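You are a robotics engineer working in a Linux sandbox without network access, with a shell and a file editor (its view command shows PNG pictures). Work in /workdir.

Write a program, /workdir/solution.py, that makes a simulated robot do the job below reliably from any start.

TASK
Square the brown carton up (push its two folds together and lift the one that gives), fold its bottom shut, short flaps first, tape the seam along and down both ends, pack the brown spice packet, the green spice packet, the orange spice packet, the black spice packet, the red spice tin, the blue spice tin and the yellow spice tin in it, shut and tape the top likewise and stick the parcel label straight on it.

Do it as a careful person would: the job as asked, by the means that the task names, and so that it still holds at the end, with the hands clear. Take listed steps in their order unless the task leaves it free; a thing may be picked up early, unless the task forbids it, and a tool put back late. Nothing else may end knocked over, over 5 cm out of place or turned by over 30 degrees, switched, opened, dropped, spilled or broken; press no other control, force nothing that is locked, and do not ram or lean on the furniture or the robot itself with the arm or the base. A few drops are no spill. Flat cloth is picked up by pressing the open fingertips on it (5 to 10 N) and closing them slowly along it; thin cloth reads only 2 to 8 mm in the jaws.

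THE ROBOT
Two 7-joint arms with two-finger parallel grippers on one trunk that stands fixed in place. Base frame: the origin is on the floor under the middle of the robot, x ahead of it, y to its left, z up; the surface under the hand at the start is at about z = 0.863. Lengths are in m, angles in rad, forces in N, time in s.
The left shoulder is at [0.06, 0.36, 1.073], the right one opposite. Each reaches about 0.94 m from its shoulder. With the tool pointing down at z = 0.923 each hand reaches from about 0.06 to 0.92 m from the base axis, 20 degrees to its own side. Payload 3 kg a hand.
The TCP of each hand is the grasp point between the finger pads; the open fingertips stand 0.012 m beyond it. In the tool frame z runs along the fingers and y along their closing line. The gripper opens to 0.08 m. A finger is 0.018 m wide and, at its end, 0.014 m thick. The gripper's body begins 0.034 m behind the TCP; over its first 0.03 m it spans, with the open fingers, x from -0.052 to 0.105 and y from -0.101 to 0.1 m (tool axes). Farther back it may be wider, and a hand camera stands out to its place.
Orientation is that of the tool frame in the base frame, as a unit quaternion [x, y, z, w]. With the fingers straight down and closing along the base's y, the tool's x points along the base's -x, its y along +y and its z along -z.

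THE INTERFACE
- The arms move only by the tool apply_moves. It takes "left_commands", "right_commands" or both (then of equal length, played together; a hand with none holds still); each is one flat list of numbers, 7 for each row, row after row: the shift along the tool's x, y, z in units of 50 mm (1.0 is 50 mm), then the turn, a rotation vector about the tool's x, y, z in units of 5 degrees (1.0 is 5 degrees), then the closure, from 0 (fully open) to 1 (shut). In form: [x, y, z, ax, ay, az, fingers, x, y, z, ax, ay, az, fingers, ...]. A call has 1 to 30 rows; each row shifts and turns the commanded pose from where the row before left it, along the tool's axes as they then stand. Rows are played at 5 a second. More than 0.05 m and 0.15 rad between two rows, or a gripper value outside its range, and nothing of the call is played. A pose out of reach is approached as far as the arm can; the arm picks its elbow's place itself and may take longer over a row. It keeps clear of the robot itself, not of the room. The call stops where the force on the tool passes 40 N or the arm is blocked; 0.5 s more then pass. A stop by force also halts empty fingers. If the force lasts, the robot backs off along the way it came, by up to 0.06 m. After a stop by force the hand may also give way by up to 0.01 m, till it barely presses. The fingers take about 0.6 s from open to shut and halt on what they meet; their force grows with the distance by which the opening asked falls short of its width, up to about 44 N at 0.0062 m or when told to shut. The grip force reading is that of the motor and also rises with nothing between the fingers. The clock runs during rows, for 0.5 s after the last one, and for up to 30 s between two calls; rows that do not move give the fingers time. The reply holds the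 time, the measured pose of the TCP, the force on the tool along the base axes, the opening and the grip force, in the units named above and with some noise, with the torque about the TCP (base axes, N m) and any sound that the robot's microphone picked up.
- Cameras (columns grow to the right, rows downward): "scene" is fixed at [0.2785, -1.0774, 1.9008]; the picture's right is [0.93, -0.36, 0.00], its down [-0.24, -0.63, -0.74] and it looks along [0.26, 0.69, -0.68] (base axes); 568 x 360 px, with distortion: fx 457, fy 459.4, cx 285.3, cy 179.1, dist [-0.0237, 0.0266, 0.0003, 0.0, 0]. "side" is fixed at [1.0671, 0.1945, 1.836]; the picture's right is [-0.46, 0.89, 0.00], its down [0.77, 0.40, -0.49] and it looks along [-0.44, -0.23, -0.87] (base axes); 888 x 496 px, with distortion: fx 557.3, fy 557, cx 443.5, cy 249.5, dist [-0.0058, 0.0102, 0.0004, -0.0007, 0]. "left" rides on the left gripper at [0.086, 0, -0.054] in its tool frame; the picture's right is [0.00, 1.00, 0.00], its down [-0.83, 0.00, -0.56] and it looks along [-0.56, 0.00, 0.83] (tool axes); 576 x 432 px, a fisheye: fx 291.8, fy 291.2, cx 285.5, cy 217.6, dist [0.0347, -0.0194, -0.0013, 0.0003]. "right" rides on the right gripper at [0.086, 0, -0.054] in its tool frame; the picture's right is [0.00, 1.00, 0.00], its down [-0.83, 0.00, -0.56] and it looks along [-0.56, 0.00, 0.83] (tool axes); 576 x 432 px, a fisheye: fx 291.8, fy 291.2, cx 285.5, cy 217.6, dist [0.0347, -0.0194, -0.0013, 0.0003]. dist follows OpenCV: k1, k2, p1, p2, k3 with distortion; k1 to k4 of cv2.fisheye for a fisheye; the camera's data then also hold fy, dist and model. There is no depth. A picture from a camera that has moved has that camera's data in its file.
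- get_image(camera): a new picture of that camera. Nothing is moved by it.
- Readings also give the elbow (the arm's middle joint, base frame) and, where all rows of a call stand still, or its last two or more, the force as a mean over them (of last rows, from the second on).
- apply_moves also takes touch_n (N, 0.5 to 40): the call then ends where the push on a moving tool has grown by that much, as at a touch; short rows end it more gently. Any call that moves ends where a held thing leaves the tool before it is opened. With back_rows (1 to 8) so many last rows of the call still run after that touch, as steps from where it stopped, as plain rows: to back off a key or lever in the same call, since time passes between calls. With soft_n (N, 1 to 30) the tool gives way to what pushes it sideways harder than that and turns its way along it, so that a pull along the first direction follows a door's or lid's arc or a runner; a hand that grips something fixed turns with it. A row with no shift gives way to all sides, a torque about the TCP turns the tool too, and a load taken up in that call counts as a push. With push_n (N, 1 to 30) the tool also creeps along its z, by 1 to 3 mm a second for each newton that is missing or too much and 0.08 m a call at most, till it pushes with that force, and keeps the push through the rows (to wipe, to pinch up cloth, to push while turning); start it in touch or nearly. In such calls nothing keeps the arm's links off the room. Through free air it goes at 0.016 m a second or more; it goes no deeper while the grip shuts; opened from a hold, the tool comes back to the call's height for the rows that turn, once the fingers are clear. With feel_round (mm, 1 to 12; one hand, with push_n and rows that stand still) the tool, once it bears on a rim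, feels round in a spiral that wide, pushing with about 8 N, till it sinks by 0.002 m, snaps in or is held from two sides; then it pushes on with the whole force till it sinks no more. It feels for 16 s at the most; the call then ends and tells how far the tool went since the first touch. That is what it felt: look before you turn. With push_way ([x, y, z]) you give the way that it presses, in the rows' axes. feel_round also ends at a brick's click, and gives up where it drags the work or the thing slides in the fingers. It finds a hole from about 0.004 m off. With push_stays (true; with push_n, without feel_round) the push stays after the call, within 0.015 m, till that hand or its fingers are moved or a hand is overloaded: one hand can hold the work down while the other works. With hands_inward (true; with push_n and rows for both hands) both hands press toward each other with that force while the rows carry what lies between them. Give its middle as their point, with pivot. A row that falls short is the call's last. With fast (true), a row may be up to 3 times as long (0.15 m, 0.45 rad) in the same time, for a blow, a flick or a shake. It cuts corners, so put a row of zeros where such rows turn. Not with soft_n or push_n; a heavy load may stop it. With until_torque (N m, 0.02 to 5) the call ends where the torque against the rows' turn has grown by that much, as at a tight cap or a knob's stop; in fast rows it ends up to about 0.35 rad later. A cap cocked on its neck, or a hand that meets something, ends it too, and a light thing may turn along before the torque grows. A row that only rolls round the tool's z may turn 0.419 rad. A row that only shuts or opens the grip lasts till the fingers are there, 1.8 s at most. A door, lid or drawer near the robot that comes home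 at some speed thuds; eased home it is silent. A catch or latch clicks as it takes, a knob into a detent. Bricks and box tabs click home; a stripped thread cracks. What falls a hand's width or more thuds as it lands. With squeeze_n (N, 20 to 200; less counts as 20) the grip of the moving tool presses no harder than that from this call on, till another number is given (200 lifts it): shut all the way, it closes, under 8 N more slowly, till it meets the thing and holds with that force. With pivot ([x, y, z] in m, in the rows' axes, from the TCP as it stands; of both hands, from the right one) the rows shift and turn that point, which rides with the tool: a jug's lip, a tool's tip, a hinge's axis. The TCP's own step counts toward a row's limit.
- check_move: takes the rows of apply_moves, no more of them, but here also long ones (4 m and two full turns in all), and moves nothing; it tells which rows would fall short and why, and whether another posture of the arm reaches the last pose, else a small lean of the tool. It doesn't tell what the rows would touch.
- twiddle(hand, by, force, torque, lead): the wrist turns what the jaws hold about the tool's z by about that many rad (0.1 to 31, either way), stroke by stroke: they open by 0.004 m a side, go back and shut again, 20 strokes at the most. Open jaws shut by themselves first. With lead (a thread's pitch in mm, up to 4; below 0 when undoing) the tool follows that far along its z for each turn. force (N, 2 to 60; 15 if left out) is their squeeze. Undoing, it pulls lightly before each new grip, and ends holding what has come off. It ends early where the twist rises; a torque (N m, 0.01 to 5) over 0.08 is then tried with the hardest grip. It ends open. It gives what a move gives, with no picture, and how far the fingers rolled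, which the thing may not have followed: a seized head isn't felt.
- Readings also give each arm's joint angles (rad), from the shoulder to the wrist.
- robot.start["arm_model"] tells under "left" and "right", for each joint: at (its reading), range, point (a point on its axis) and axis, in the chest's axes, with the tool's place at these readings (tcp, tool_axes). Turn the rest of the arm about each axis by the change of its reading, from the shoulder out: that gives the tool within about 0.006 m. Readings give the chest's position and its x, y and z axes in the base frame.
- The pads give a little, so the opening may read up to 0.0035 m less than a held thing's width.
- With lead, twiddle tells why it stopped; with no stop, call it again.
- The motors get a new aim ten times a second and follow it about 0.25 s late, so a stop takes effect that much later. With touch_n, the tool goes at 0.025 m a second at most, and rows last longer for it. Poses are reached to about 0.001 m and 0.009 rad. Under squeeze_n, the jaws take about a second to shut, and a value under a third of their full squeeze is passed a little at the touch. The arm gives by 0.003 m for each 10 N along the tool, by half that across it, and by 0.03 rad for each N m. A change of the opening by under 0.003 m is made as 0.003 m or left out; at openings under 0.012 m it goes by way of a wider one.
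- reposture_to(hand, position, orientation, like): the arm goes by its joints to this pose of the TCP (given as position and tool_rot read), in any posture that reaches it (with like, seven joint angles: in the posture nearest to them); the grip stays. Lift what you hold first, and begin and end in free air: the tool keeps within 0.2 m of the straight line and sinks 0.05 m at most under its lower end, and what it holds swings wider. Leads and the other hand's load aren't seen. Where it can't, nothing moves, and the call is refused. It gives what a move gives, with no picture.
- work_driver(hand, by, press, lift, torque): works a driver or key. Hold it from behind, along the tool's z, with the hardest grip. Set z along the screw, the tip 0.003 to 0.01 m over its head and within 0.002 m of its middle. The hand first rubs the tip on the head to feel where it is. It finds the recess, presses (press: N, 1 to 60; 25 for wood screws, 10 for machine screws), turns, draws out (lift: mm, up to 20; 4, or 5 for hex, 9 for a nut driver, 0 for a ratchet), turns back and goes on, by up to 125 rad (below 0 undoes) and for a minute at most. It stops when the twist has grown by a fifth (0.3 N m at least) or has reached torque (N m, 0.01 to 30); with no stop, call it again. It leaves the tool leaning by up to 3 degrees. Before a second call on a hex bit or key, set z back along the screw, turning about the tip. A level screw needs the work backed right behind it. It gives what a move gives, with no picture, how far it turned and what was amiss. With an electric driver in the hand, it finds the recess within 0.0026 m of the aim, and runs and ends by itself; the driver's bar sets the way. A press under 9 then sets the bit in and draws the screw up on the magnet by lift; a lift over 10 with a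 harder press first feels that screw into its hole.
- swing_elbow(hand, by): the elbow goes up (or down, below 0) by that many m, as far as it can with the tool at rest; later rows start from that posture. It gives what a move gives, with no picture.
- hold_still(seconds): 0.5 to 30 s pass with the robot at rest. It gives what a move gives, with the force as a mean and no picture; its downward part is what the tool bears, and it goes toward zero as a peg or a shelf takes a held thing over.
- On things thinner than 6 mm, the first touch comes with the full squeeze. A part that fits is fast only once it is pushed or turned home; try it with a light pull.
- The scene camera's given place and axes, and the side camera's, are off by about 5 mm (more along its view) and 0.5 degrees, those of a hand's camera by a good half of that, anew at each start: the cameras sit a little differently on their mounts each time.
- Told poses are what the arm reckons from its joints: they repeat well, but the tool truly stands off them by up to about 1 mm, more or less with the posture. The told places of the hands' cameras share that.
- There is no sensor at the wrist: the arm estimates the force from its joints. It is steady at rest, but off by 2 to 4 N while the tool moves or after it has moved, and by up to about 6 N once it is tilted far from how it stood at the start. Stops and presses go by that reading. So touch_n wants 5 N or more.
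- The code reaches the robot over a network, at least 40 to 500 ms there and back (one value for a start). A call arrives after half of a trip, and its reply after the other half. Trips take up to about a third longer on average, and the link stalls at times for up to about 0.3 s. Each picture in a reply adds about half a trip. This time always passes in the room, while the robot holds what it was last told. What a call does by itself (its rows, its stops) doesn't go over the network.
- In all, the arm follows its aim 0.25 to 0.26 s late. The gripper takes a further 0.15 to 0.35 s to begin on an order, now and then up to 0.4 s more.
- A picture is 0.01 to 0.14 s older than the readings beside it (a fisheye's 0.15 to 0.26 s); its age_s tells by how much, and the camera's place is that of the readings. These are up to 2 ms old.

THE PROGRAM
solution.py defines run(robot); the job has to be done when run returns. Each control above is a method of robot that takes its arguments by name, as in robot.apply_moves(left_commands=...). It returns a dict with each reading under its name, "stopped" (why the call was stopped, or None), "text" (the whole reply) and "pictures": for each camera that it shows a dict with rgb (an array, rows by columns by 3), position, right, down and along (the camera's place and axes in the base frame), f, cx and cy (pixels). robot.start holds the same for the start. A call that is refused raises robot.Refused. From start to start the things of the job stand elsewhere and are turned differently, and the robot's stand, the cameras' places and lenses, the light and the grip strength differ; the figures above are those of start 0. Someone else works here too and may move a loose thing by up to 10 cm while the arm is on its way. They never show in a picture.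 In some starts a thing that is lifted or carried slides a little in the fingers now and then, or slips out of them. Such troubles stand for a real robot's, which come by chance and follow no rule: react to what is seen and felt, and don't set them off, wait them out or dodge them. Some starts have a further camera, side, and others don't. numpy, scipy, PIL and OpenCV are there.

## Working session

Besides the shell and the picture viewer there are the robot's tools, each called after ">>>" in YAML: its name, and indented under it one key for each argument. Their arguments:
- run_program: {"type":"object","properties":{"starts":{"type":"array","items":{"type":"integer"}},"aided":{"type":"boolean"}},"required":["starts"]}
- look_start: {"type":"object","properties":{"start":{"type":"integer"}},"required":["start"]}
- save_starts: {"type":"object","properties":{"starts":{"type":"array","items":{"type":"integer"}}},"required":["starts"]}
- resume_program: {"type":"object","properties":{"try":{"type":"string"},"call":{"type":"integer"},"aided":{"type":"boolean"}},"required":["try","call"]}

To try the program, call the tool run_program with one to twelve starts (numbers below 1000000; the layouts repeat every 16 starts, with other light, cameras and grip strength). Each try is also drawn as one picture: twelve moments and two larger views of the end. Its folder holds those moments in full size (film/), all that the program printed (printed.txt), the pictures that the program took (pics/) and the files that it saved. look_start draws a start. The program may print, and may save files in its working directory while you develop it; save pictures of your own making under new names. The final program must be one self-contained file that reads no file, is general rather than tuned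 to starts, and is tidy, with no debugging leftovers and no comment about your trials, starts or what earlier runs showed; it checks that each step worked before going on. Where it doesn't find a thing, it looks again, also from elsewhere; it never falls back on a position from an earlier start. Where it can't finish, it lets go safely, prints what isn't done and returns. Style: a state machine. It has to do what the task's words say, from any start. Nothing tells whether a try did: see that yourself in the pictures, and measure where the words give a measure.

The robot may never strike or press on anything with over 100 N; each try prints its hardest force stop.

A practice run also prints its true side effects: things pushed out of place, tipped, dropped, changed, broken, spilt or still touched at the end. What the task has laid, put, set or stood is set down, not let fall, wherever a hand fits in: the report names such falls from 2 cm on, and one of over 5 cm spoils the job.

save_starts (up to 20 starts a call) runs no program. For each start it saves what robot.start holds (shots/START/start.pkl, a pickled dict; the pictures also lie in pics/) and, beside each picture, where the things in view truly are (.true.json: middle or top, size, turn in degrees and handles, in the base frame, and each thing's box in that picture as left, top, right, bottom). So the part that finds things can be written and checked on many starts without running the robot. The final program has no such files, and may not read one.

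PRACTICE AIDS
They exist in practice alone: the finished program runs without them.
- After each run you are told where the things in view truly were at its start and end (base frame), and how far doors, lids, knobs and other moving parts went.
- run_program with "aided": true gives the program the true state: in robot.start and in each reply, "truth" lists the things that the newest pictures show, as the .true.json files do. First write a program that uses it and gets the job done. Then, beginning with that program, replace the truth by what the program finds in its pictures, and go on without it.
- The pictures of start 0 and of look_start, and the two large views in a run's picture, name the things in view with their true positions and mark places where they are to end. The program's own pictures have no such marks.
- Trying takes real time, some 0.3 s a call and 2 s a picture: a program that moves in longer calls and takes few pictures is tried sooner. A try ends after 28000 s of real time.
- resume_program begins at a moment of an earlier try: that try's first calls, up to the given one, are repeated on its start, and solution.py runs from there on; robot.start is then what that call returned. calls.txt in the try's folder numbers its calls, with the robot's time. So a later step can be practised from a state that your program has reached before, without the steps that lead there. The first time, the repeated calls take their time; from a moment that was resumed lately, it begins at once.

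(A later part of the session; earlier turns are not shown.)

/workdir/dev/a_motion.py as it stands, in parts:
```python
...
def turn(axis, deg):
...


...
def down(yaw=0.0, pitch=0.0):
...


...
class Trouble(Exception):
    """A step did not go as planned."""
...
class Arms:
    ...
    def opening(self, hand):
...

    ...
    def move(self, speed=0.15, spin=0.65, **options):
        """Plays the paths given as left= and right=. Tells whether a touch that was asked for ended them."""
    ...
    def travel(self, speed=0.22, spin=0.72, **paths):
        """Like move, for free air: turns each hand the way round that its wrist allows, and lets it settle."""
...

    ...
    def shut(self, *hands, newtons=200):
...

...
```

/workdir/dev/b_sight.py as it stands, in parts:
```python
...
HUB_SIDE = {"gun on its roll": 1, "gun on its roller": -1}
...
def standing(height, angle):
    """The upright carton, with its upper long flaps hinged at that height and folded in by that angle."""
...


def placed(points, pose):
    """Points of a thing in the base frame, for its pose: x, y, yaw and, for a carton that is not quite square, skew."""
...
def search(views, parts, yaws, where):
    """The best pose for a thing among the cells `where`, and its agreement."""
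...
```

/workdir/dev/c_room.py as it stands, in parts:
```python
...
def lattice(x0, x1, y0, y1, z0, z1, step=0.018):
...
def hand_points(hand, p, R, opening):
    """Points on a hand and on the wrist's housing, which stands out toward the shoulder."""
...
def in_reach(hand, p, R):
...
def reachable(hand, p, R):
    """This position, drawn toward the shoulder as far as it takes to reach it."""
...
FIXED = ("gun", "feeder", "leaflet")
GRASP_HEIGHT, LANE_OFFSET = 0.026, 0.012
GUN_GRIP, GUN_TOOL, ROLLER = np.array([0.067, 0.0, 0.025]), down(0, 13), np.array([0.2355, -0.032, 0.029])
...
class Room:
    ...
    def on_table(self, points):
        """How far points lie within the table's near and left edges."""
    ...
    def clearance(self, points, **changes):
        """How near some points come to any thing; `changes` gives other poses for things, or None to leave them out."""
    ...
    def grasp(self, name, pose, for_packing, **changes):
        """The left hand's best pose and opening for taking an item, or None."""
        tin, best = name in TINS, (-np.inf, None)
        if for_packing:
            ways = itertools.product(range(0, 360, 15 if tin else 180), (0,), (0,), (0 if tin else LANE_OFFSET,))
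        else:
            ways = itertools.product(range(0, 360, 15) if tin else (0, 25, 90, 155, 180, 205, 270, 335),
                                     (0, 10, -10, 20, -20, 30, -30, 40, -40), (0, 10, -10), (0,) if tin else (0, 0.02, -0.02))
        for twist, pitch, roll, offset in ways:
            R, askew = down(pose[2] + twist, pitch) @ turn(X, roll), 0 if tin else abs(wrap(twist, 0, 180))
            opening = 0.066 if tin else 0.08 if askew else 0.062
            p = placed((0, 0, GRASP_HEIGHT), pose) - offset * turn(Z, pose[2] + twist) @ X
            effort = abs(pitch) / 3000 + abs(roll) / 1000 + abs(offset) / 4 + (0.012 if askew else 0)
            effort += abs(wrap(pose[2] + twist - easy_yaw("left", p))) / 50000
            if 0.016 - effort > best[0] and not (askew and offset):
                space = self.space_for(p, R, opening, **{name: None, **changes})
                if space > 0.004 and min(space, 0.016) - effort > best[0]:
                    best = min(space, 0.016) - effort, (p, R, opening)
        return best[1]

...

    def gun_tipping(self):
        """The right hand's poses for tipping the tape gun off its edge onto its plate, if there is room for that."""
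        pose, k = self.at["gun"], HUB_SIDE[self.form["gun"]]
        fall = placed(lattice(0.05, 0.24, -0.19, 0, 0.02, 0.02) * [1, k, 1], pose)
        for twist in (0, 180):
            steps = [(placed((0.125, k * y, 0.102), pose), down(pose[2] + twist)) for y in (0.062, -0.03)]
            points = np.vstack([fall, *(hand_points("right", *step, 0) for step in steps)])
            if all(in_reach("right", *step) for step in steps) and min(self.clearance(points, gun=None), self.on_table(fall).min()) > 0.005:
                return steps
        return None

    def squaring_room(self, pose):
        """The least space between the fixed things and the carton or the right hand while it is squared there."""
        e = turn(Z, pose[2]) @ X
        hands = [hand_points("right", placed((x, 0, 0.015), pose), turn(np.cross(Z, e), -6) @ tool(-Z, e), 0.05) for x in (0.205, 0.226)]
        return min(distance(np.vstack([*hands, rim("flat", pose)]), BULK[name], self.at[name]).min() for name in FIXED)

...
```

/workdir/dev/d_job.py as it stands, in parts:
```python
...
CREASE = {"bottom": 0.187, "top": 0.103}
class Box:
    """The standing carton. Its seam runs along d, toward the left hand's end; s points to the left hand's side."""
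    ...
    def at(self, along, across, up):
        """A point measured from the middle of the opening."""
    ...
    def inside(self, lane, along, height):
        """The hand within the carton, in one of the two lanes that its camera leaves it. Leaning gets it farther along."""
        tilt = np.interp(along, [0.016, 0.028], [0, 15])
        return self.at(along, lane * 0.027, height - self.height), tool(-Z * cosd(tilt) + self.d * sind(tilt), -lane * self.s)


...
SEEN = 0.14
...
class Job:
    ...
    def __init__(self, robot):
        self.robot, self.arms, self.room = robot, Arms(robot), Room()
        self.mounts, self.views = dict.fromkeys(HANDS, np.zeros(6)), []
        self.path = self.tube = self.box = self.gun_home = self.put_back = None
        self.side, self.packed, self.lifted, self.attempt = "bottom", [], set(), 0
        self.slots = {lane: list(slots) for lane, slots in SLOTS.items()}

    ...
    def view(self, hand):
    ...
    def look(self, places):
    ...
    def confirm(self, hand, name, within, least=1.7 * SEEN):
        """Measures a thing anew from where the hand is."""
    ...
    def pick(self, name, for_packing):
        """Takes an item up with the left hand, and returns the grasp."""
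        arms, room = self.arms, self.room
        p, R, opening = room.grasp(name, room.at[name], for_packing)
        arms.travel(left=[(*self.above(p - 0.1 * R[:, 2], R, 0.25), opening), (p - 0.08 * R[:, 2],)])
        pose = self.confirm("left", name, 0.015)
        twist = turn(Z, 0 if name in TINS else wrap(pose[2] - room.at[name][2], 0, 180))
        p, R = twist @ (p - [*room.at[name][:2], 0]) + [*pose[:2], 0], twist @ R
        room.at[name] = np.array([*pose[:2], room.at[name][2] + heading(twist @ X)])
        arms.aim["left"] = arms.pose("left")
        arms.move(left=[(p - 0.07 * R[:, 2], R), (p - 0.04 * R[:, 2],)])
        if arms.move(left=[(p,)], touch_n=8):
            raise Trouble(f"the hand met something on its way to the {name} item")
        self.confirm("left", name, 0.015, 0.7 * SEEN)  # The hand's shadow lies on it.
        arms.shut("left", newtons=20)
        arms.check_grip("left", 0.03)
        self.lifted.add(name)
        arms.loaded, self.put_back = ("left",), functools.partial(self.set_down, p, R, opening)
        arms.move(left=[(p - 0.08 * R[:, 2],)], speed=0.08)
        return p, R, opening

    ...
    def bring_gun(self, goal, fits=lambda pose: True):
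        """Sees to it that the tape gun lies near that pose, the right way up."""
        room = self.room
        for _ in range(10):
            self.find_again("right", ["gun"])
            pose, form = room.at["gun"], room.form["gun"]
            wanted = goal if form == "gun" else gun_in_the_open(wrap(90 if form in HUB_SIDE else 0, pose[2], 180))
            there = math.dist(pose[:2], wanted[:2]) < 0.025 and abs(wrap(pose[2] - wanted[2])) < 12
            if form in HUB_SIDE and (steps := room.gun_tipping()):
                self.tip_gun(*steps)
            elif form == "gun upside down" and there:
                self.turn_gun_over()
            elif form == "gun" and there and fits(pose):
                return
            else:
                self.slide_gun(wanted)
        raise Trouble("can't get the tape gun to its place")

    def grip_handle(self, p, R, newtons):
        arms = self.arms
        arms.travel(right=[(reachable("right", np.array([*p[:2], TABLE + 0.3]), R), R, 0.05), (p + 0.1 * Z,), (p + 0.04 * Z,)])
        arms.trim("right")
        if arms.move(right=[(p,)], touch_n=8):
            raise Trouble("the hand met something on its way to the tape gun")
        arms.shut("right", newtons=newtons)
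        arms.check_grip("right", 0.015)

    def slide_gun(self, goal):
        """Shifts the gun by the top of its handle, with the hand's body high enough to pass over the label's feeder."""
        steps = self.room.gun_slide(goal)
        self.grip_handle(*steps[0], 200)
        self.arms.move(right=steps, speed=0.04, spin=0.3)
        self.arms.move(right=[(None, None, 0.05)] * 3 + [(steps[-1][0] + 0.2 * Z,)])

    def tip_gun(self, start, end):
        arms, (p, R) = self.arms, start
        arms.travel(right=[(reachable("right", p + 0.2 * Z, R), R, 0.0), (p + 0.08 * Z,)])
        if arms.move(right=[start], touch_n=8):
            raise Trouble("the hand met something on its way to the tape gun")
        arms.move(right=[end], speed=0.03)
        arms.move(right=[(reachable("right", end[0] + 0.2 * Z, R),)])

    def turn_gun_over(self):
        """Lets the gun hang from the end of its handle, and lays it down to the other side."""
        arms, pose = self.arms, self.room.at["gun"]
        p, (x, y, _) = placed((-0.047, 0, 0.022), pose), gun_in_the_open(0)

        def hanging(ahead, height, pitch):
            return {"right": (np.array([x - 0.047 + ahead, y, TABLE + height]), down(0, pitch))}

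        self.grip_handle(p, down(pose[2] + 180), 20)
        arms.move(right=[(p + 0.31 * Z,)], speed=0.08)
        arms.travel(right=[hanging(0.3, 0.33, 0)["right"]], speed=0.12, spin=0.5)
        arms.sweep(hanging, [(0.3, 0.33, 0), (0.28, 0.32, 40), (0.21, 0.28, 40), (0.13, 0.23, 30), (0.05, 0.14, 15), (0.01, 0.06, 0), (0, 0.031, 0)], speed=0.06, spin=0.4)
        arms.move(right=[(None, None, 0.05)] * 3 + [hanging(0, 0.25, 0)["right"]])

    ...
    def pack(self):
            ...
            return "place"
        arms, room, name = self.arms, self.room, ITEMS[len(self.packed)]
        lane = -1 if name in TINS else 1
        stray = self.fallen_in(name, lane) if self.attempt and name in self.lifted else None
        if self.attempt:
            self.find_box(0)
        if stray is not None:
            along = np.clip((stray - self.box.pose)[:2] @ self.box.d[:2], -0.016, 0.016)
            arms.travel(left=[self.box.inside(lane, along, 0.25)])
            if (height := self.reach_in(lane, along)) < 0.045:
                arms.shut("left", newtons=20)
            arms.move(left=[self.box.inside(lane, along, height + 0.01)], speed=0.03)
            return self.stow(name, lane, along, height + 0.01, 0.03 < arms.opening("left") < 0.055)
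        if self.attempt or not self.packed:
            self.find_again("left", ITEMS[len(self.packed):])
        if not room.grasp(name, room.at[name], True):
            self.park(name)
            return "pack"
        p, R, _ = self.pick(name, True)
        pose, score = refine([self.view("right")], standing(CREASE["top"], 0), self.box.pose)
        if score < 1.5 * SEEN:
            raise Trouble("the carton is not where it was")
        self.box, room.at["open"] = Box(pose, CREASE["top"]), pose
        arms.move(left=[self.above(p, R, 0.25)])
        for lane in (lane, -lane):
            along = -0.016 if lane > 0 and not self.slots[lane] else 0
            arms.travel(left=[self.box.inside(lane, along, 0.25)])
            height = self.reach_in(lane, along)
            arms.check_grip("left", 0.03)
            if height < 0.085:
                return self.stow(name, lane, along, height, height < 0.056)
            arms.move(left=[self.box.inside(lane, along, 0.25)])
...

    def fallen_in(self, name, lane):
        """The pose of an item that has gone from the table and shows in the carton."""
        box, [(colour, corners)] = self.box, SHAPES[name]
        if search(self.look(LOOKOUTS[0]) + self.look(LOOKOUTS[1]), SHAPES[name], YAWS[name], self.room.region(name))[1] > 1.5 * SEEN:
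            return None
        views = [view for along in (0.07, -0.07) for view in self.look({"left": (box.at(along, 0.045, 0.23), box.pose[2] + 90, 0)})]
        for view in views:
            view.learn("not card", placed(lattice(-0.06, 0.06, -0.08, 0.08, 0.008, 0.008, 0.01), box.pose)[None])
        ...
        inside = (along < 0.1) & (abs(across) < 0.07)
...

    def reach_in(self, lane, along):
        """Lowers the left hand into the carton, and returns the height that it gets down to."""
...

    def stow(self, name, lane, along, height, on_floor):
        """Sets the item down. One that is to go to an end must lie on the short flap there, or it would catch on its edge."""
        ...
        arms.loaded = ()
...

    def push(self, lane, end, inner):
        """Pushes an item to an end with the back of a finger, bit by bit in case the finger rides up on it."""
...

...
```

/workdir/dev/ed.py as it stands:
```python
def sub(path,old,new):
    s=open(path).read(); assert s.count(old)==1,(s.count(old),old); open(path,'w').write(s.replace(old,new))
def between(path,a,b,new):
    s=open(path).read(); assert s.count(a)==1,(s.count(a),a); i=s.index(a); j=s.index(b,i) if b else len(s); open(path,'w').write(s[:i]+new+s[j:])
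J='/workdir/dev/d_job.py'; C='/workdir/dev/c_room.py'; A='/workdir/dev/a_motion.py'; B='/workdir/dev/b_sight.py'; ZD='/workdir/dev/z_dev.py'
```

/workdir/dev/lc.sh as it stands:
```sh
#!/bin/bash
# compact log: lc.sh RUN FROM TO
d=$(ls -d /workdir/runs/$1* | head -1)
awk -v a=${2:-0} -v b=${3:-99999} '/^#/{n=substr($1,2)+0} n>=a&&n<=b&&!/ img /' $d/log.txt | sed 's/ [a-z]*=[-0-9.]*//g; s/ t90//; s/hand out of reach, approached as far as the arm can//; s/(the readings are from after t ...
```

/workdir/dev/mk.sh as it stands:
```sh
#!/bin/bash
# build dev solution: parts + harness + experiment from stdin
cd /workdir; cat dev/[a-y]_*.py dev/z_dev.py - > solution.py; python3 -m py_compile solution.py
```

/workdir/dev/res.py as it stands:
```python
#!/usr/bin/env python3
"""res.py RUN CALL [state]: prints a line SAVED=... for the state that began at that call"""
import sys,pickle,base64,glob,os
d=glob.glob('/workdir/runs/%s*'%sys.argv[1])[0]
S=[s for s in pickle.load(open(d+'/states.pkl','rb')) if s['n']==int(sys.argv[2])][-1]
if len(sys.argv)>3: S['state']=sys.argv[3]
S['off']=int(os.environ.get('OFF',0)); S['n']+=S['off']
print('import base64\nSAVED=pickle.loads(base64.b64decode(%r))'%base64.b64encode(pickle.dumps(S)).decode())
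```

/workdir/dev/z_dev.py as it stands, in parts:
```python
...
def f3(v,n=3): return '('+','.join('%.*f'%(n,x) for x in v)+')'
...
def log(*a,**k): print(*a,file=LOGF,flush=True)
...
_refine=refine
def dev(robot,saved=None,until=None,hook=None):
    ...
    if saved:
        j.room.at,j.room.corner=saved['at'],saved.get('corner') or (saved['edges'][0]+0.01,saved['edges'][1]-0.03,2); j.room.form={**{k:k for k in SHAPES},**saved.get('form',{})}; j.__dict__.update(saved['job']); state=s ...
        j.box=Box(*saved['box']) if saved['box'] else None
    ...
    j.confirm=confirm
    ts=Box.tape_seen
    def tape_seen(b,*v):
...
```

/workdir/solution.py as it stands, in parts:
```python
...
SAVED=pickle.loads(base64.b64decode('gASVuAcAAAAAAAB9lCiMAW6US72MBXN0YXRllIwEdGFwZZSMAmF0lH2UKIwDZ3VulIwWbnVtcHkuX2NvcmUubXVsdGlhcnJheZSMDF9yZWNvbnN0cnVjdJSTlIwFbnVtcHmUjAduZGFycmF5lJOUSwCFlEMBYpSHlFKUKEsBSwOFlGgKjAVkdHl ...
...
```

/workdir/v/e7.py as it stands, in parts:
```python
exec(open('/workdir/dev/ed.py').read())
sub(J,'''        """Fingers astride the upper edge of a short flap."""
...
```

>>> resume_program:
  try: "085_start27"
  call: 189
  aided: true

```text
start 27: the program ran to its end; ended at 2161 s after 595 calls; force stops 0; side effects: none; picture: runs/086_start27/film.png
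truly, at the start (base frame, m): spice packet middle [0.882, 0.293, 0.882], turned -171.0 degrees; brown carton inside top [0.554, 0.046, 0.951], turned -109.0 degrees; spice packet middle [0.487, 0.441, 0.882], turned -3.0 degrees; spice packet middle [0.762, 0.311, 0.882], turned -59.0 degrees; spice packet middle [0.601, 0.336, 0.882], turned 151.0 degrees; spice tin middle [0.557, 0.252, 0.882], turned -176.0 degrees; spice tin middle [0.495, 0.345, 0.882], turned 33.0 degrees; spice tin middle [0.672, 0.216, 0.882], turned -134.0 degrees; parcel label middle [0.68, -0.49, 0.938], turned -106.0 degrees; brown carton back wall middle [0.541, -0.129, 0.875], turned to 178.0 degrees (shut 90.0, open 0.0); brown carton back bottom flap middle [0.452, -0.099, 0.875], turned to 0.0 degrees (shut 90.0, open 0.0); brown carton right wall middle [0.529, -0.163, 0.868], turned to 2.0 degrees (shut 90.0, open 0.0); brown carton right bottom flap middle [0.444, -0.133, 0.868], turned to -0.0 degrees (shut 90.0, open 0.0); brown carton back top flap middle [0.63, -0.159, 0.875], turned to 0.0 degrees (shut 90.0, open 0.0); brown carton right top flap middle [0.615, -0.191, 0.868], turned to -0.0 degrees (shut 90.0, open 0.0); brown carton front bottom flap middle [0.507, 0.062, 0.865], turned to 0.0 degrees (shut 90.0, open 0.0)
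truly, at the end (base frame, m): brown carton middle [0.572, 0.046, 0.999], turned 5.0 degrees; spice packet middle [0.727, 0.433, 0.882], turned 135.0 degrees; brown carton inside top [0.565, 0.133, 1.044], turned 5.0 degrees; spice packet middle [0.487, 0.441, 0.882], turned -3.0 degrees; spice packet middle [0.762, 0.311, 0.882], turned -59.0 degrees; spice packet middle [0.601, 0.336, 0.882], turned 151.0 degrees; spice tin middle [0.557, 0.252, 0.882], turned -176.0 degrees; spice tin middle [0.495, 0.345, 0.882], turned 33.0 degrees; spice tin middle [0.604, 0.451, 0.882], turned -135.0 degrees; parcel label middle [0.68, -0.49, 0.938], turned -106.0 degrees; red tape gun middle [0.489, -0.294, 0.912], turned -90.0 degrees; brown carton front bottom flap middle [0.568, 0.089, 1.05], turned to 90.2 degrees (shut 90.0, open 0.0); brown carton back bottom flap middle [0.562, 0.176, 1.05], turned to 90.3 degrees (shut 90.0, open 0.0); brown carton left bottom flap middle [0.487, 0.126, 1.046], turned to 90.0 degrees (shut 90.0, open 0.0); brown carton left wall middle [0.444, 0.123, 0.999], turned to 89.6 degrees (shut 90.0, open 0.0); brown carton front top flap middle [0.572, 0.047, 0.906], turned to 0.9 degrees (shut 90.0, open 0.0)
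truly, parts that move: brown carton back wall turns from 90 (shut) to 0 (open) degrees: 178 at the start, 48.3 to 178 on the way, 90.4 at the end; brown carton back bottom flap turns from 90 (shut) to 0 (open) degrees: 0 at the start, -1.3 to 90.3 on the way, 90.3 at the end; brown carton right wall turns from 90 (shut) to 0 (open) degrees: 2 at the start, 2 to 131.7 on the way, 89.6 at the end; brown carton right bottom flap turns from 90 (shut) to 0 (open) degrees: -0 at the start, -1.8 to 120.4 on the way, 90 at the end; brown carton back top flap turns from 90 (shut) to 0 (open) degrees: 0 at the start, 0 to 0.1 on the way, 0.1 at the end; brown carton right top flap turns from 90 (shut) to 0 (open) degrees: -0 at the start, -0 to -0 on the way, -0 at the end; brown carton front bottom flap turns from 90 (shut) to 0 (open) degrees: 0 at the start, 0 to 90.3 on the way, 90.2 at the end; brown carton left bottom flap turns from 90 (shut) to 0 (open) degrees: 0 at the start, -1 to 122 on the way, 90 at the end
tape: can't get the tape gun to its place
tape: can't get the tape gun to its place
tape: can't get the tape gun to its place
tape: can't get the tape gun to its place
tape: can't get the tape gun to its place
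tape: can't get the tape gun to its place
Not done: the step 'tape' (bottom, 0 items packed) and all that follows it.
```

```bash
cd /workdir && grep -E '^(!!|\.\.|==|--)|STOP' runs/086*/log.txt | cut -c1-160
```

```text
== tape (bottom, try 2) @190
-- carton (0.564,0.131,184.779,-0.342) key 90 err(-0,-1,-0.2)
.. found gun on its roll(0.567,-0.115,310.382) 
.. found gun on its roll(0.541,-0.134,292.749) 
.. found gun on its roll(0.507,-0.145,276.235) 
.. found gun on its roll(0.472,-0.150,260.541) 
.. found gun on its roll(0.489,-0.211,270.023) 
.. found gun on its roll(0.458,-0.211,252.364) 
.. found gun on its roll(0.490,-0.209,270.003) 
.. found gun on its roll(0.460,-0.208,252.966) 
.. found gun on its roll(0.489,-0.208,269.447) 
.. found gun on its roll(0.458,-0.207,251.677) 
!! tape: can't get the tape gun to its place
== tape (bottom, try 3) @288
-- carton (0.565,0.131,184.674,-0.471) key 90 err(0,-1,-0.3)
.. found gun on its roll(0.489,-0.210,269.851) 
.. found gun on its roll(0.458,-0.209,252.319) 
.. found gun on its roll(0.489,-0.209,269.754) 
.. found gun on its roll(0.458,-0.208,252.643) 
.. found gun on its roll(0.490,-0.210,270.130) 
.. found gun on its roll(0.459,-0.209,252.547) 
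.. found gun on its roll(0.490,-0.210,269.956) 
.. found gun on its roll(0.460,-0.209,252.254) 
.. found gun on its roll(0.489,-0.209,269.640) 
.. found gun on its roll(0.459,-0.208,251.681) 
!! tape: can't get the tape gun to its place
== tape (bottom, try 4) @387
-- carton (0.564,0.132,184.602,-0.503) key 90 err(-0,-1,-0.4)
.. found gun on its roll(0.489,-0.209,269.891) 
.. found gun on its roll(0.457,-0.207,252.417) 
.. found gun on its roll(0.489,-0.210,270.317) 
.. found gun on its roll(0.460,-0.209,252.262) 
.. found gun on its roll(0.489,-0.210,269.654) 
.. found gun on its roll(0.459,-0.208,251.487) 
.. found gun on its roll(0.489,-0.209,269.797) 
.. found gun on its roll(0.459,-0.208,252.379) 
.. found gun on its roll(0.489,-0.209,269.937) 
.. found gun on its roll(0.459,-0.209,252.343) 
!! tape: can't get the tape gun to its place
== tape (bottom, try 5) @486
-- carton (0.564,0.132,184.667,-0.530) key 90 err(0,-1,-0.3)
.. found gun on its roll(0.490,-0.210,270.085) 
.. found gun on its roll(0.460,-0.209,252.963) 
.. found gun on its roll(0.489,-0.210,269.727) 
.. found gun on its roll(0.459,-0.209,252.071) 
.. found gun on its roll(0.489,-0.209,269.591) 
.. found gun on its roll(0.458,-0.209,251.181) 
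.. found gun on its roll(0.490,-0.210,269.977) 
.. found gun on its roll(0.461,-0.209,252.448) 
.. found gun on its roll(0.490,-0.210,269.547) 
.. found gun on its roll(0.459,-0.208,252.173) 
!! tape: can't get the tape gun to its place
== tape (bottom, try 6) @586
-- carton (0.564,0.131,184.498,-0.423) key 90 err(-0,-2,-0.5)
.. found gun on its roll(0.490,-0.210,269.752) 
.. found gun on its roll(0.459,-0.209,252.417) 
.. found gun on its roll(0.488,-0.209,269.571) 
.. found gun on its roll(0.457,-0.208,251.266) 
.. found gun on its roll(0.489,-0.209,269.966) 
.. found gun on its roll(0.458,-0.208,252.848) 
.. found gun on its roll(0.490,-0.209,269.798) 
.. found gun on its roll(0.457,-0.207,253.059) 
.. found gun on its roll(0.489,-0.209,269.758) 
.. found gun on its roll(0.459,-0.209,251.484) 
!! tape: can't get the tape gun to its place
== tape (bottom, try 7) @685
-- carton (0.564,0.131,184.698,-0.464) key 90 err(0,-1,-0.3)
.. found gun on its roll(0.490,-0.210,270.237) 
.. found gun on its roll(0.460,-0.210,252.867) 
.. found gun on its roll(0.489,-0.209,269.636) 
.. found gun on its roll(0.458,-0.208,252.428) 
.. found gun on its roll(0.489,-0.209,269.597) 
.. found gun on its roll(0.458,-0.208,251.627) 
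.. found gun on its roll(0.490,-0.209,269.826) 
.. found gun on its roll(0.459,-0.209,251.858) 
.. found gun on its roll(0.489,-0.208,269.814) 
.. found gun on its roll(0.459,-0.207,252.636) 
!! tape: can't get the tape gun to its place
== end @784
```

```bash
cd /workdir && grep -o ' bw=[0-9.]*' runs/086*/log.txt | sort | uniq -c; python3 - <<'E'
exec(open('dev/ed.py').read())
between(C,"    def gun_tipping(self):","    def squaring_room",'''    def gun_tipping(self):
        """The right hand's poses for tipping the tape gun by its roll onto its plate, if there is room for that."""
        pose, k = self.at["gun"], HUB_SIDE[self.form["gun"]]
        edge, top = placed((0.11, -k * 0.027, 0), pose), placed((0.11, 0, 0.095), pose)
        turns = [turn(turn(Z, pose[2]) @ X, k * angle) for angle in range(0, 51, 10)]
        steps = [(edge + Q @ (top - edge), Q @ down(pose[2])) for Q in turns]
        steps.append((steps[-1][0] - 0.08 * steps[-1][1][:, 2], steps[-1][1]))
        fall = placed(lattice(0.05, 0.24, -0.19, 0, 0.02, 0.02) * [1, k, 1], pose)
        points = np.vstack([fall, *(hand_points("right", *step, 0.08) for step in steps)])
        free = min(self.clearance(points, gun=None), self.on_table(fall).min()) > 0.005
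        return steps if free and all(in_reach("right", *step) for step in steps) else None

''')
between(J,"    def tip_gun(self","    def turn_gun_over",'''    def tip_gun(self, steps):
        """Leans the gun past its balance, and draws the open fingers out from under it."""
        arms, (p, R) = self.arms, steps[-1]
        self.grip_gun(*steps[0], 0.08, 20)
        arms.move(right=steps[:-1], speed=0.04, spin=0.3)
        arms.move(right=[(None, None, 0.08)] * 3 + [(p,)], speed=0.03)
        arms.move(right=[(reachable("right", p + 0.2 * Z, R),)])

''')
sub(J,"self.tip_gun(*steps)","self.tip_gun(steps)")
sub(J,"def grip_handle(self, p, R, newtons):","def grip_gun(self, p, R, opening, newtons):")
sub(J,"R), R, 0.05), (p + 0.1 * Z,), (p + 0.04 * Z,)])","R), R, opening), (p + 0.1 * Z,), (p + 0.04 * Z,)])")
sub(J,"self.grip_handle(*steps[0], 200)","self.grip_gun(*steps[0], 0.05, 200)")
sub(J,"self.grip_handle(p, down(pose[2] + 180), 20)","self.grip_gun(p, down(pose[2] + 180), 0.05, 20)")
E
cat > v/h_tip.py <<'E'
def hook(j,r):
    j.attempt=7
def run(robot): dev(robot,SAVED,until='flip',hook=hook)
E
(dev/res.py 085_start27 189; cat v/h_tip.py) | dev/mk.sh
```

```text
    300  bw=90.4
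```

>>> resume_program:
  try: "085_start27"
  call: 189
  aided: true

```text
start 27: the program ran to its end; ended at 578 s after 43 calls; force stops 0; side effects: none; picture: runs/087_start27/film.png
truly, at the start (base frame, m): spice packet middle [0.882, 0.293, 0.882], turned -171.0 degrees; brown carton inside top [0.554, 0.046, 0.951], turned -109.0 degrees; spice packet middle [0.487, 0.441, 0.882], turned -3.0 degrees; spice packet middle [0.762, 0.311, 0.882], turned -59.0 degrees; spice packet middle [0.601, 0.336, 0.882], turned 151.0 degrees; spice tin middle [0.557, 0.252, 0.882], turned -176.0 degrees; spice tin middle [0.495, 0.345, 0.882], turned 33.0 degrees; spice tin middle [0.672, 0.216, 0.882], turned -134.0 degrees; parcel label middle [0.68, -0.49, 0.938], turned -106.0 degrees; brown carton back wall middle [0.541, -0.129, 0.875], turned to 178.0 degrees (shut 90.0, open 0.0); brown carton back bottom flap middle [0.452, -0.099, 0.875], turned to 0.0 degrees (shut 90.0, open 0.0); brown carton right wall middle [0.529, -0.163, 0.868], turned to 2.0 degrees (shut 90.0, open 0.0); brown carton right bottom flap middle [0.444, -0.133, 0.868], turned to -0.0 degrees (shut 90.0, open 0.0); brown carton back top flap middle [0.63, -0.159, 0.875], turned to 0.0 degrees (shut 90.0, open 0.0); brown carton right top flap middle [0.615, -0.191, 0.868], turned to -0.0 degrees (shut 90.0, open 0.0); brown carton front bottom flap middle [0.507, 0.062, 0.865], turned to 0.0 degrees (shut 90.0, open 0.0)
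truly, at the end (base frame, m): brown carton middle [0.532, -0.066, 0.999], turned -3.0 degrees; spice packet middle [0.727, 0.433, 0.882], turned 135.0 degrees; brown carton inside top [0.537, 0.02, 1.044], turned -3.0 degrees; spice packet middle [0.487, 0.441, 0.882], turned -3.0 degrees; spice packet middle [0.762, 0.311, 0.882], turned -59.0 degrees; spice packet middle [0.601, 0.336, 0.882], turned 151.0 degrees; spice tin middle [0.557, 0.252, 0.882], turned -176.0 degrees; spice tin middle [0.495, 0.345, 0.882], turned 33.0 degrees; spice tin middle [0.604, 0.451, 0.882], turned -135.0 degrees; parcel label middle [0.68, -0.49, 0.938], turned -106.0 degrees; brown carton right bottom flap middle [0.616, 0.016, 1.046], turned to 90.0 degrees (shut 90.0, open 0.0); brown carton left bottom flap middle [0.459, 0.025, 1.046], turned to 90.0 degrees (shut 90.0, open 0.0); brown carton right wall middle [0.659, 0.013, 0.999], turned to 89.6 degrees (shut 90.0, open 0.0); brown carton left wall middle [0.416, 0.027, 0.999], turned to 89.6 degrees (shut 90.0, open 0.0); brown carton front bottom flap middle [0.534, -0.023, 1.05], turned to 90.2 degrees (shut 90.0, open 0.0); brown carton back bottom flap middle [0.54, 0.064, 1.05], turned to 90.2 degrees (shut 90.0, open 0.0)
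truly, parts that move: brown carton back wall turns from 90 (shut) to 0 (open) degrees: 178 at the start, 90.4 to 178 on the way, 90.4 at the end; brown carton back bottom flap turns from 90 (shut) to 0 (open) degrees: 0 at the start, 0 to 90.3 on the way, 90.2 at the end; brown carton right wall turns from 90 (shut) to 0 (open) degrees: 2 at the start, 2 to 89.6 on the way, 89.6 at the end; brown carton right bottom flap turns from 90 (shut) to 0 (open) degrees: -0 at the start, -0 to 90 on the way, 90 at the end; brown carton back top flap turns from 90 (shut) to 0 (open) degrees: 0 at the start, 0 to 0 on the way, 0 at the end; brown carton right top flap turns from 90 (shut) to 0 (open) degrees: -0 at the start, -0 to -0 on the way, -0 at the end; brown carton front bottom flap turns from 90 (shut) to 0 (open) degrees: 0 at the start, 0 to 90.2 on the way, 90.2 at the end; brown carton left bottom flap turns from 90 (shut) to 0 (open) degrees: 90 at the start, 90 to 90 on the way, 90 at the end
```

```bash
cd /workdir && grep -E '^(!!|\.\.|==|--)|STOP' runs/087*/log.txt | cut -c1-160
```

```text
== tape (bottom, try 7) @190
-- carton (0.564,0.131,184.686,-0.536) key 90 err(-0,-2,-0.3)
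.. found gun on its roll(0.567,-0.116,310.440) 
.. found gun(0.507,-0.149,292.826) 
.. found gun(0.489,-0.384,4.304) 
-- carton (0.564,0.131,184.498,-0.426) key 90 err(-0,-1,-0.5)
-- carton (0.536,0.020,176.483,-0.103) key 90 err(-0,-2,-0.5)
-- carton (0.537,0.020,176.713,-0.687) key 90 err(0,-1,-0.3)
-- tape 8 10 19 18 35 29 29 29 31 31 32 33 32 31 28 31
== flip (bottom, try 0) @232
== end @232
```

```bash
cd /workdir && python3 - <<'E'
exec(open('dev/ed.py').read())
sub(J,"""        self.confirm("left", name, 0.015, 0.7 * SEEN)  # The hand's shadow lies on it.
""","""        if not self.attempt:  # In the hand's shadow an item may not show at all.
            self.confirm("left", name, 0.015, 0.7 * SEEN)
""")
E
cat > v/h_stow.py <<'E'
def hook(j,r):
    push=j.push
    def push2(lane,end,inner):
        j.view('left'); ok=push(lane,end,inner); j.view('left'); log('.. push',ok)
        if len(j.packed)>=N: raise Halt
        return ok
    j.push=push2
    stow=j.stow
    def stow2(*a):
        j.view('left'); return stow(*a)
    j.stow=stow2
def run(robot): dev(robot,SAVED,hook=hook)
E
(dev/res.py 085_start29 175; echo "N=1"; cat v/h_stow.py) | dev/mk.sh
```

```text
(no output)
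```

>>> resume_program:
  try: "085_start29"
  call: 175
  aided: true

```text
start 29: the program ran to its end; ended at 482 s after 37 calls; force stops 0; side effects: parcel cloves is still touched; picture: runs/088_start29/film.png
truly, at the start (base frame, m): brown carton middle [0.66, -0.014, 0.865], turned -94.0 degrees; spice packet middle [0.698, 0.412, 0.882], turned -110.0 degrees; brown carton inside top [0.616, -0.012, 0.951], turned -94.0 degrees; spice packet middle [0.385, 0.196, 0.882], turned -85.0 degrees; spice packet middle [0.552, 0.324, 0.882], turned 158.0 degrees; spice packet middle [0.877, 0.267, 0.882], turned 15.0 degrees; spice tin middle [0.707, 0.309, 0.882], turned -158.0 degrees; spice tin middle [0.514, 0.208, 0.882], turned 66.0 degrees; spice tin middle [0.603, 0.212, 0.882], turned 60.0 degrees; parcel label middle [0.691, -0.551, 0.938], turned -88.0 degrees; brown carton back bottom flap middle [0.556, -0.178, 0.875], turned to 0.0 degrees (shut 90.0, open 0.0); brown carton front bottom flap middle [0.567, -0.009, 0.865], turned to 0.0 degrees (shut 90.0, open 0.0); brown carton left bottom flap middle [0.573, 0.026, 0.872], turned to 0.0 degrees (shut 90.0, open 0.0); brown carton right bottom flap middle [0.558, -0.213, 0.868], turned to -0.0 degrees (shut 90.0, open 0.0); brown carton back wall middle [0.65, -0.184, 0.875], turned to 178.0 degrees (shut 90.0, open 0.0); brown carton left wall middle [0.663, 0.021, 0.872], turned to 2.0 degrees (shut 90.0, open 0.0)
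truly, at the end (base frame, m): brown carton middle [0.473, -0.12, 0.915], turned 143.0 degrees; spice packet middle [0.621, -0.068, 0.889], turned 74.0 degrees; brown carton inside top [0.525, -0.051, 0.871], turned 143.0 degrees; spice packet middle [0.385, 0.196, 0.882], turned -85.0 degrees; spice packet middle [0.552, 0.324, 0.882], turned 158.0 degrees; spice packet middle [0.61, 0.46, 0.882], turned 90.0 degrees; spice tin middle [0.707, 0.309, 0.882], turned -158.0 degrees; spice tin middle [0.43, 0.301, 0.882], turned 52.0 degrees; spice tin middle [0.47, 0.402, 0.882], turned 57.0 degrees; parcel label middle [0.691, -0.551, 0.938], turned -88.0 degrees; brown carton back bottom flap middle [0.551, -0.016, 0.865], turned to 90.2 degrees (shut 90.0, open 0.0); brown carton back wall middle [0.578, 0.018, 0.915], turned to 90.2 degrees (shut 90.0, open 0.0); brown carton left bottom flap middle [0.588, -0.099, 0.869], turned to 89.9 degrees (shut 90.0, open 0.0); brown carton front bottom flap middle [0.499, -0.086, 0.865], turned to 90.2 degrees (shut 90.0, open 0.0); brown carton right bottom flap middle [0.463, -0.003, 0.869], turned to 89.9 degrees (shut 90.0, open 0.0); brown carton left wall middle [0.622, -0.125, 0.915], turned to 89.8 degrees (shut 90.0, open 0.0)
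truly, parts that move: brown carton back bottom flap turns from 90 (shut) to 0 (open) degrees: 0 at the start, -0.5 to 90.3 on the way, 90.2 at the end; brown carton front bottom flap turns from 90 (shut) to 0 (open) degrees: 0 at the start, 0 to 90.3 on the way, 90.2 at the end; brown carton left bottom flap turns from 90 (shut) to 0 (open) degrees: 0 at the start, -0.6 to 117.6 on the way, 89.9 at the end; brown carton right bottom flap turns from 90 (shut) to 0 (open) degrees: -0 at the start, -1.8 to 118.7 on the way, 89.9 at the end; brown carton back wall turns from 90 (shut) to 0 (open) degrees: 178 at the start, 49.4 to 178 on the way, 90.2 at the end; brown carton left wall turns from 90 (shut) to 0 (open) degrees: 2 at the start, 2 to 130.6 on the way, 89.8 at the end; brown carton left top flap turns from 90 (shut) to 0 (open) degrees: 0 at the start, -0.6 to 0 on the way, -0.4 at the end; brown carton back top flap turns from 90 (shut) to 0 (open) degrees: 0 at the start, 0 to 1.8 on the way, 1.4 at the end
  return _methods._mean(a, axis=axis, dtype=dtype,
  ret = ret.dtype.type(ret / rcount)
  ret = um.true_divide(
```

```bash
cd /workdir && python3 dev/tr.py 088 190 230; C=1 W=150 dev/lc.sh 088 194 230
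```

```text
190 right C(0.521,-0.048) y143.0
196 left C(0.521,-0.048) y143.0 pac(-2,37,35) y-90 t0
199 left C(0.524,-0.050) y143.0 pac(-14,37,25) y89 t5
212 left C(0.525,-0.050) y143.0 pac(-87,43,26) y-69 t0
#194 t455 L(0.537,-0.029,1.033) F(-2.0,-1.8,1.1) o0.0433 C(0.469,-0.118,0.915) y143 
#195 t461 L(0.537,-0.029,0.904) F(-2.4,-1.0,0.3) o0.0433 C(0.469,-0.118,0.915) y143 
#197 t462 L(0.553,-0.041,0.905) F(-0.7,0.0,1.1) o0.0433 C(0.472,-0.120,0.915) y143 
#198 t464 L(0.553,-0.041,0.934) F(-0.9,0.0,0.6) o0.0543 C(0.472,-0.120,0.915) y143 
#200 t467 L(0.515,-0.013,0.933) F(0.2,-2.3,-0.3) o0.0000 C(0.472,-0.120,0.915) y143 
#201 t469 L(0.515,-0.013,0.906) F(-0.6,-1.7,1.3) o0.0000 C(0.472,-0.120,0.915) y143 
#202 t470 L(0.524,-0.020,0.905) F(-1.6,-0.8,0.5) o0.0000 C(0.472,-0.120,0.915) y143 
#203 t472 L(0.531,-0.025,0.904) F(-2.0,-0.8,0.4) o0.0000 C(0.472,-0.120,0.915) y143 
#204 t473 L(0.537,-0.029,0.904) F(-2.1,-0.4,0.8) o0.0000 C(0.472,-0.120,0.915) y143 
#205 t474 L(0.544,-0.034,0.904) F(-1.7,-0.4,1.2) o0.0000 C(0.472,-0.120,0.915) y143 
#206 t475 L(0.550,-0.039,0.905) F(-1.5,-0.7,0.5) o0.0000 C(0.472,-0.120,0.915) y143 
#207 t476 L(0.550,-0.039,0.905) F(-1.5,-0.8,0.4) o0.0160 C(0.472,-0.120,0.915) y143 
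#208 t478 L(0.550,-0.039,0.905) F(-1.7,-0.7,0.3) o0.0319 C(0.472,-0.120,0.915) y143 
#209 t479 L(0.550,-0.039,0.905) F(-1.6,-0.6,0.4) o0.0479 C(0.472,-0.120,0.915) y143 
#210 t480 L(0.550,-0.039,0.905) F(-1.7,-0.6,0.3) o0.0638 C(0.472,-0.120,0.915) y143 
#211 t482 L(0.550,-0.039,0.905) F(-1.8,-0.7,0.4) o0.0798 C(0.473,-0.120,0.915) y143 
.. push True
== end @212
```

```bash
cd /workdir && python3 - <<'E'
import glob,re,numpy as np
for d in sorted(glob.glob('runs/08[45]*')):
    P=[];c=None
    for l in open(d+'/log.txt'):
        m=re.search(r'C\(([-0-9.]+),([-0-9.]+),',l)
        if m: c=np.array([float(m[1]),float(m[2])])
        if l.startswith('== pack') and 'try 0' in l: P.append(c)
    if P: print(d[-11:],[int(round(x)) for x in np.diff(P,axis=0)@[-0.8,0.6]*1e3])
E
```

```text
084_start18 [-5, -1, 12, -2, -2, 0, 0]
084_start20 [-4, -1, 9, -1, -1, 0, 0]
085_start23 [0, -5, -1, 9, -2, -4, 0, 0]
085_start24 [-4, 0, 1, -1, 0, 0, 0]
085_start26 [-3, 0, 12, 0, 0, 0, 0]
085_start28 [-7, -1, -1, -1, -1, 0, 0]
085_start29 [-21, 0, -4, 1, 0, 0]
085_start31 [-4, 0, 12, 0, -1, 0, 0]
```

```bash
cd /workdir && python3 - <<'E'
exec(open('dev/ed.py').read())
sub(J,"tilt = np.interp(along, [0.016, 0.028], [0, 15])","tilt = np.interp(along, [-0.022, -0.016, 0.016, 0.028], [-4, 0, 0, 15])")
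sub(C,"GRASP_HEIGHT, LANE_OFFSET = 0.026, 0.012","LANE_OFFSET = 0.012")
sub(C,"placed((0, 0, GRASP_HEIGHT), pose)","placed((0, 0, 0.031 if for_packing else 0.026), pose)")
sub(J,'self.side, self.packed, self.lifted, self.attempt = "bottom", [], set(), 0','self.side, self.packed, self.lifted, self.attempt = "bottom", set(), set(), 0')
sub(ZD,"state=saved['state']","state=saved['state']; j.packed=set(j.packed)")
sub(J,'''            arms.travel(left=[self.box.inside(lane, along, 0.25)])
            if (height := self.reach_in(lane, along)) < 0.045:
                arms.shut("left", newtons=20)
            arms.move(left=[self.box.inside(lane, along, height + 0.01)], speed=0.03)
            return self.stow(name, lane, along, height + 0.01, 0.03 < arms.opening("left") < 0.055)
''','''            return self.stow(name, lane, along, *self.regrip(lane, along))
''')
sub(J,'''        pose, score = refine([self.view("right")], standing(CREASE["top"], 0), self.box.pose)
        if score < 1.5 * SEEN:
            raise Trouble("the carton is not where it was")
        self.box, room.at["open"] = Box(pose, CREASE["top"]), pose
''','''        self.track_box()
''')
sub(J,'''    def fallen_in(self''','''    def track_box(self):
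        """Measures the open carton anew with the right hand's camera, which watches it during the packing."""
        pose, score = refine([self.view("right")], standing(CREASE["top"], 0), self.box.pose, 0.025)
        if score < 1.5 * SEEN:
            raise Trouble("the carton is not where it was")
        self.box, self.room.at["open"] = Box(pose, CREASE["top"]), pose

    def fallen_in(self''')
between(J,"    def stow(self","    def push(self",'''    def regrip(self, lane, along):
        """Lifts a loose item a little off the carton's floor. Returns the hand's height, and whether it has the item."""
        arms = self.arms
        arms.travel(left=[(*self.box.inside(lane, along, 0.25), 0.08)])
        if (height := self.reach_in(lane, along)) < 0.045:
            arms.shut("left", newtons=20)
        arms.move(left=[self.box.inside(lane, along, height + 0.007)], speed=0.03)
        return height + 0.007, 0.03 < arms.opening("left") < 0.055

    def stow(self, name, lane, along, height, on_floor, retries=2):
        """Sets the item down. One that is to go to an end must lie on the short flap there, or it catches on its edge."""
        arms, box = self.arms, self.box
        end, inner = self.slots[lane][0] if on_floor and self.slots[lane] else (0, 0)
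        p, R = box.inside(lane, {1: 0.028, 0: along, -1: -0.022}[end], height)
        arms.move(left=[(p, R)], speed=0.04, spin=0.3)
        arms.loaded = ()
        self.packed.add(name)
        self.room.at.pop(name, None)
        arms.move(left=[(None, None, min(arms.opening("left") + 0.011, 0.08))] * 4 + [(p - 0.025 * R[:, 2],)], speed=0.05)
        pushed = end and self.push(lane, end, inner)
        arms.move(left=[(*box.inside(lane, 0, height + 0.04), 0.04), box.inside(lane, 0, 0.25)], speed=0.1)
        if end:
            self.track_box()
            if pushed and end * (self.box.at(0, 0, 0) - box.at(0, 0, 0)) @ box.d < 0.016:
                self.slots[lane].pop(0)
            elif retries:
                return self.stow(name, lane, 0.01 * end, *self.regrip(lane, 0.01 * end), retries - 1)
        return "pack"

''')
sub(ZD,"    ts=Box.tape_seen","""    tb=j.track_box
    def track_box():
        old=j.box
        def refine(*a):
            p,s=_refine(*a); c=[t for t in r.now if t['name']=='brown carton']; e=''
            if c: e=f3((p[:2]-c[0]['centre'][:2]-0.0872*turn(Z,c[0]['yaw'])[:2,:2]@[0,-1])*1e3,0)
            log('.. box shift %.0f score %.2f err %s'%((p-old.pose)[:2]@old.d[:2]*1e3,s,e)); return p,s
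        globals()['refine']=refine
        try: return tb()
        finally: globals()['refine']=_refine
    j.track_box=track_box
    ts=Box.tape_seen""")
E
grep -n "p - 0.03 \* R" dev/d_job.py; cat > v/h_stow.py <<'E'
def hook(j,r):
    push=j.push; bad=[1]
    def push2(lane,end,inner):
        j.view('left'); ok=push(lane,end,inner); log('.. push',ok)
        return ok
    j.push=push2
    ins=Box.inside
    def inside(b,lane,along,height):
        if along==-0.022 and bad: bad.pop(); along=-0.005
        return ins(b,lane,along,height)
    Box.inside=inside
    def place():
        j.look({"left": (j.box.at(0, 0, 0.23), j.box.pose[2] + 90, 0)}); raise Halt
    j.place=place
def run(robot): dev(robot,SAVED,hook=hook)
E
sed -i 's/\[(p - 0.025 \* R\[:, 2\],)\], speed=0.05)/[(p - 0.03 * R[:, 2],)], speed=0.05)/' dev/d_job.py; (dev/res.py 085_start29 175; cat v/h_stow.py) | dev/mk.sh
```

```text
273:        arms.travel(left=[self.above(start, held, height), self.above(hover, held, height), self.above(hover, R, height), (hover,), (p - 0.03 * R[:, 2],)])
```

>>> resume_program:
  try: "085_start29"
  call: 175
  aided: true

```text
start 29: the program ran to its end; ended at 791 s after 200 calls; force stops 0; side effects: none; picture: runs/089_start29/film.png
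truly, at the start (base frame, m): brown carton middle [0.66, -0.014, 0.865], turned -94.0 degrees; spice packet middle [0.698, 0.412, 0.882], turned -110.0 degrees; brown carton inside top [0.616, -0.012, 0.951], turned -94.0 degrees; spice packet middle [0.385, 0.196, 0.882], turned -85.0 degrees; spice packet middle [0.552, 0.324, 0.882], turned 158.0 degrees; spice packet middle [0.877, 0.267, 0.882], turned 15.0 degrees; spice tin middle [0.707, 0.309, 0.882], turned -158.0 degrees; spice tin middle [0.514, 0.208, 0.882], turned 66.0 degrees; spice tin middle [0.603, 0.212, 0.882], turned 60.0 degrees; parcel label middle [0.691, -0.551, 0.938], turned -88.0 degrees; brown carton back bottom flap middle [0.556, -0.178, 0.875], turned to 0.0 degrees (shut 90.0, open 0.0); brown carton front bottom flap middle [0.567, -0.009, 0.865], turned to 0.0 degrees (shut 90.0, open 0.0); brown carton left bottom flap middle [0.573, 0.026, 0.872], turned to 0.0 degrees (shut 90.0, open 0.0); brown carton right bottom flap middle [0.558, -0.213, 0.868], turned to -0.0 degrees (shut 90.0, open 0.0); brown carton back wall middle [0.65, -0.184, 0.875], turned to 178.0 degrees (shut 90.0, open 0.0); brown carton left wall middle [0.663, 0.021, 0.872], turned to 2.0 degrees (shut 90.0, open 0.0)
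truly, at the end (base frame, m): brown carton middle [0.478, -0.127, 0.915], turned 144.0 degrees; spice packet middle [0.626, -0.071, 0.889], turned 74.0 degrees; brown carton inside top [0.529, -0.056, 0.871], turned 144.0 degrees; spice packet middle [0.48, 0.036, 0.889], turned 46.0 degrees; spice packet middle [0.515, 0.005, 0.889], turned -134.0 degrees; spice packet middle [0.563, -0.032, 0.887], turned -126.0 degrees; spice tin middle [0.584, -0.133, 0.89], turned 133.0 degrees; spice tin middle [0.438, -0.029, 0.89], turned -11.0 degrees; spice tin middle [0.512, -0.08, 0.886], turned -25.0 degrees; parcel label middle [0.691, -0.551, 0.938], turned -88.0 degrees; brown carton front top flap middle [0.478, -0.127, 1.009], turned to 0.4 degrees (shut 90.0, open 0.0); brown carton left top flap middle [0.629, -0.128, 1.005], turned to -1.4 degrees (shut 90.0, open 0.0); brown carton right top flap middle [0.429, 0.015, 1.005], turned to -0.5 degrees (shut 90.0, open 0.0); brown carton back top flap middle [0.578, 0.014, 1.009], turned to 1.3 degrees (shut 90.0, open 0.0); brown carton left wall middle [0.628, -0.127, 0.915], turned to 89.8 degrees (shut 90.0, open 0.0); brown carton right wall middle [0.43, 0.015, 0.915], turned to 89.8 degrees (shut 90.0, open 0.0)
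truly, parts that move: brown carton back bottom flap turns from 90 (shut) to 0 (open) degrees: 0 at the start, 0 to 90.2 on the way, 90 at the end; brown carton front bottom flap turns from 90 (shut) to 0 (open) degrees: 0 at the start, 0 to 90.2 on the way, 90 at the end; brown carton left bottom flap turns from 90 (shut) to 0 (open) degrees: 0 at the start, 0 to 89.9 on the way, 89.7 at the end; brown carton right bottom flap turns from 90 (shut) to 0 (open) degrees: -0 at the start, -0 to 89.9 on the way, 89.7 at the end; brown carton back wall turns from 90 (shut) to 0 (open) degrees: 178 at the start, 90.2 to 178 on the way, 90.2 at the end; brown carton left wall turns from 90 (shut) to 0 (open) degrees: 2 at the start, 2 to 89.8 on the way, 89.8 at the end; brown carton front top flap turns from 90 (shut) to 0 (open) degrees: 0.9 at the start, 0.4 to 0.9 on the way, 0.4 at the end; brown carton left top flap turns from 90 (shut) to 0 (open) degrees: -0.4 at the start, -1.5 to -0.4 on the way, -1.4 at the end
  return _methods._mean(a, axis=axis, dtype=dtype,
  ret = ret.dtype.type(ret / rcount)
  ret = um.true_divide(
```

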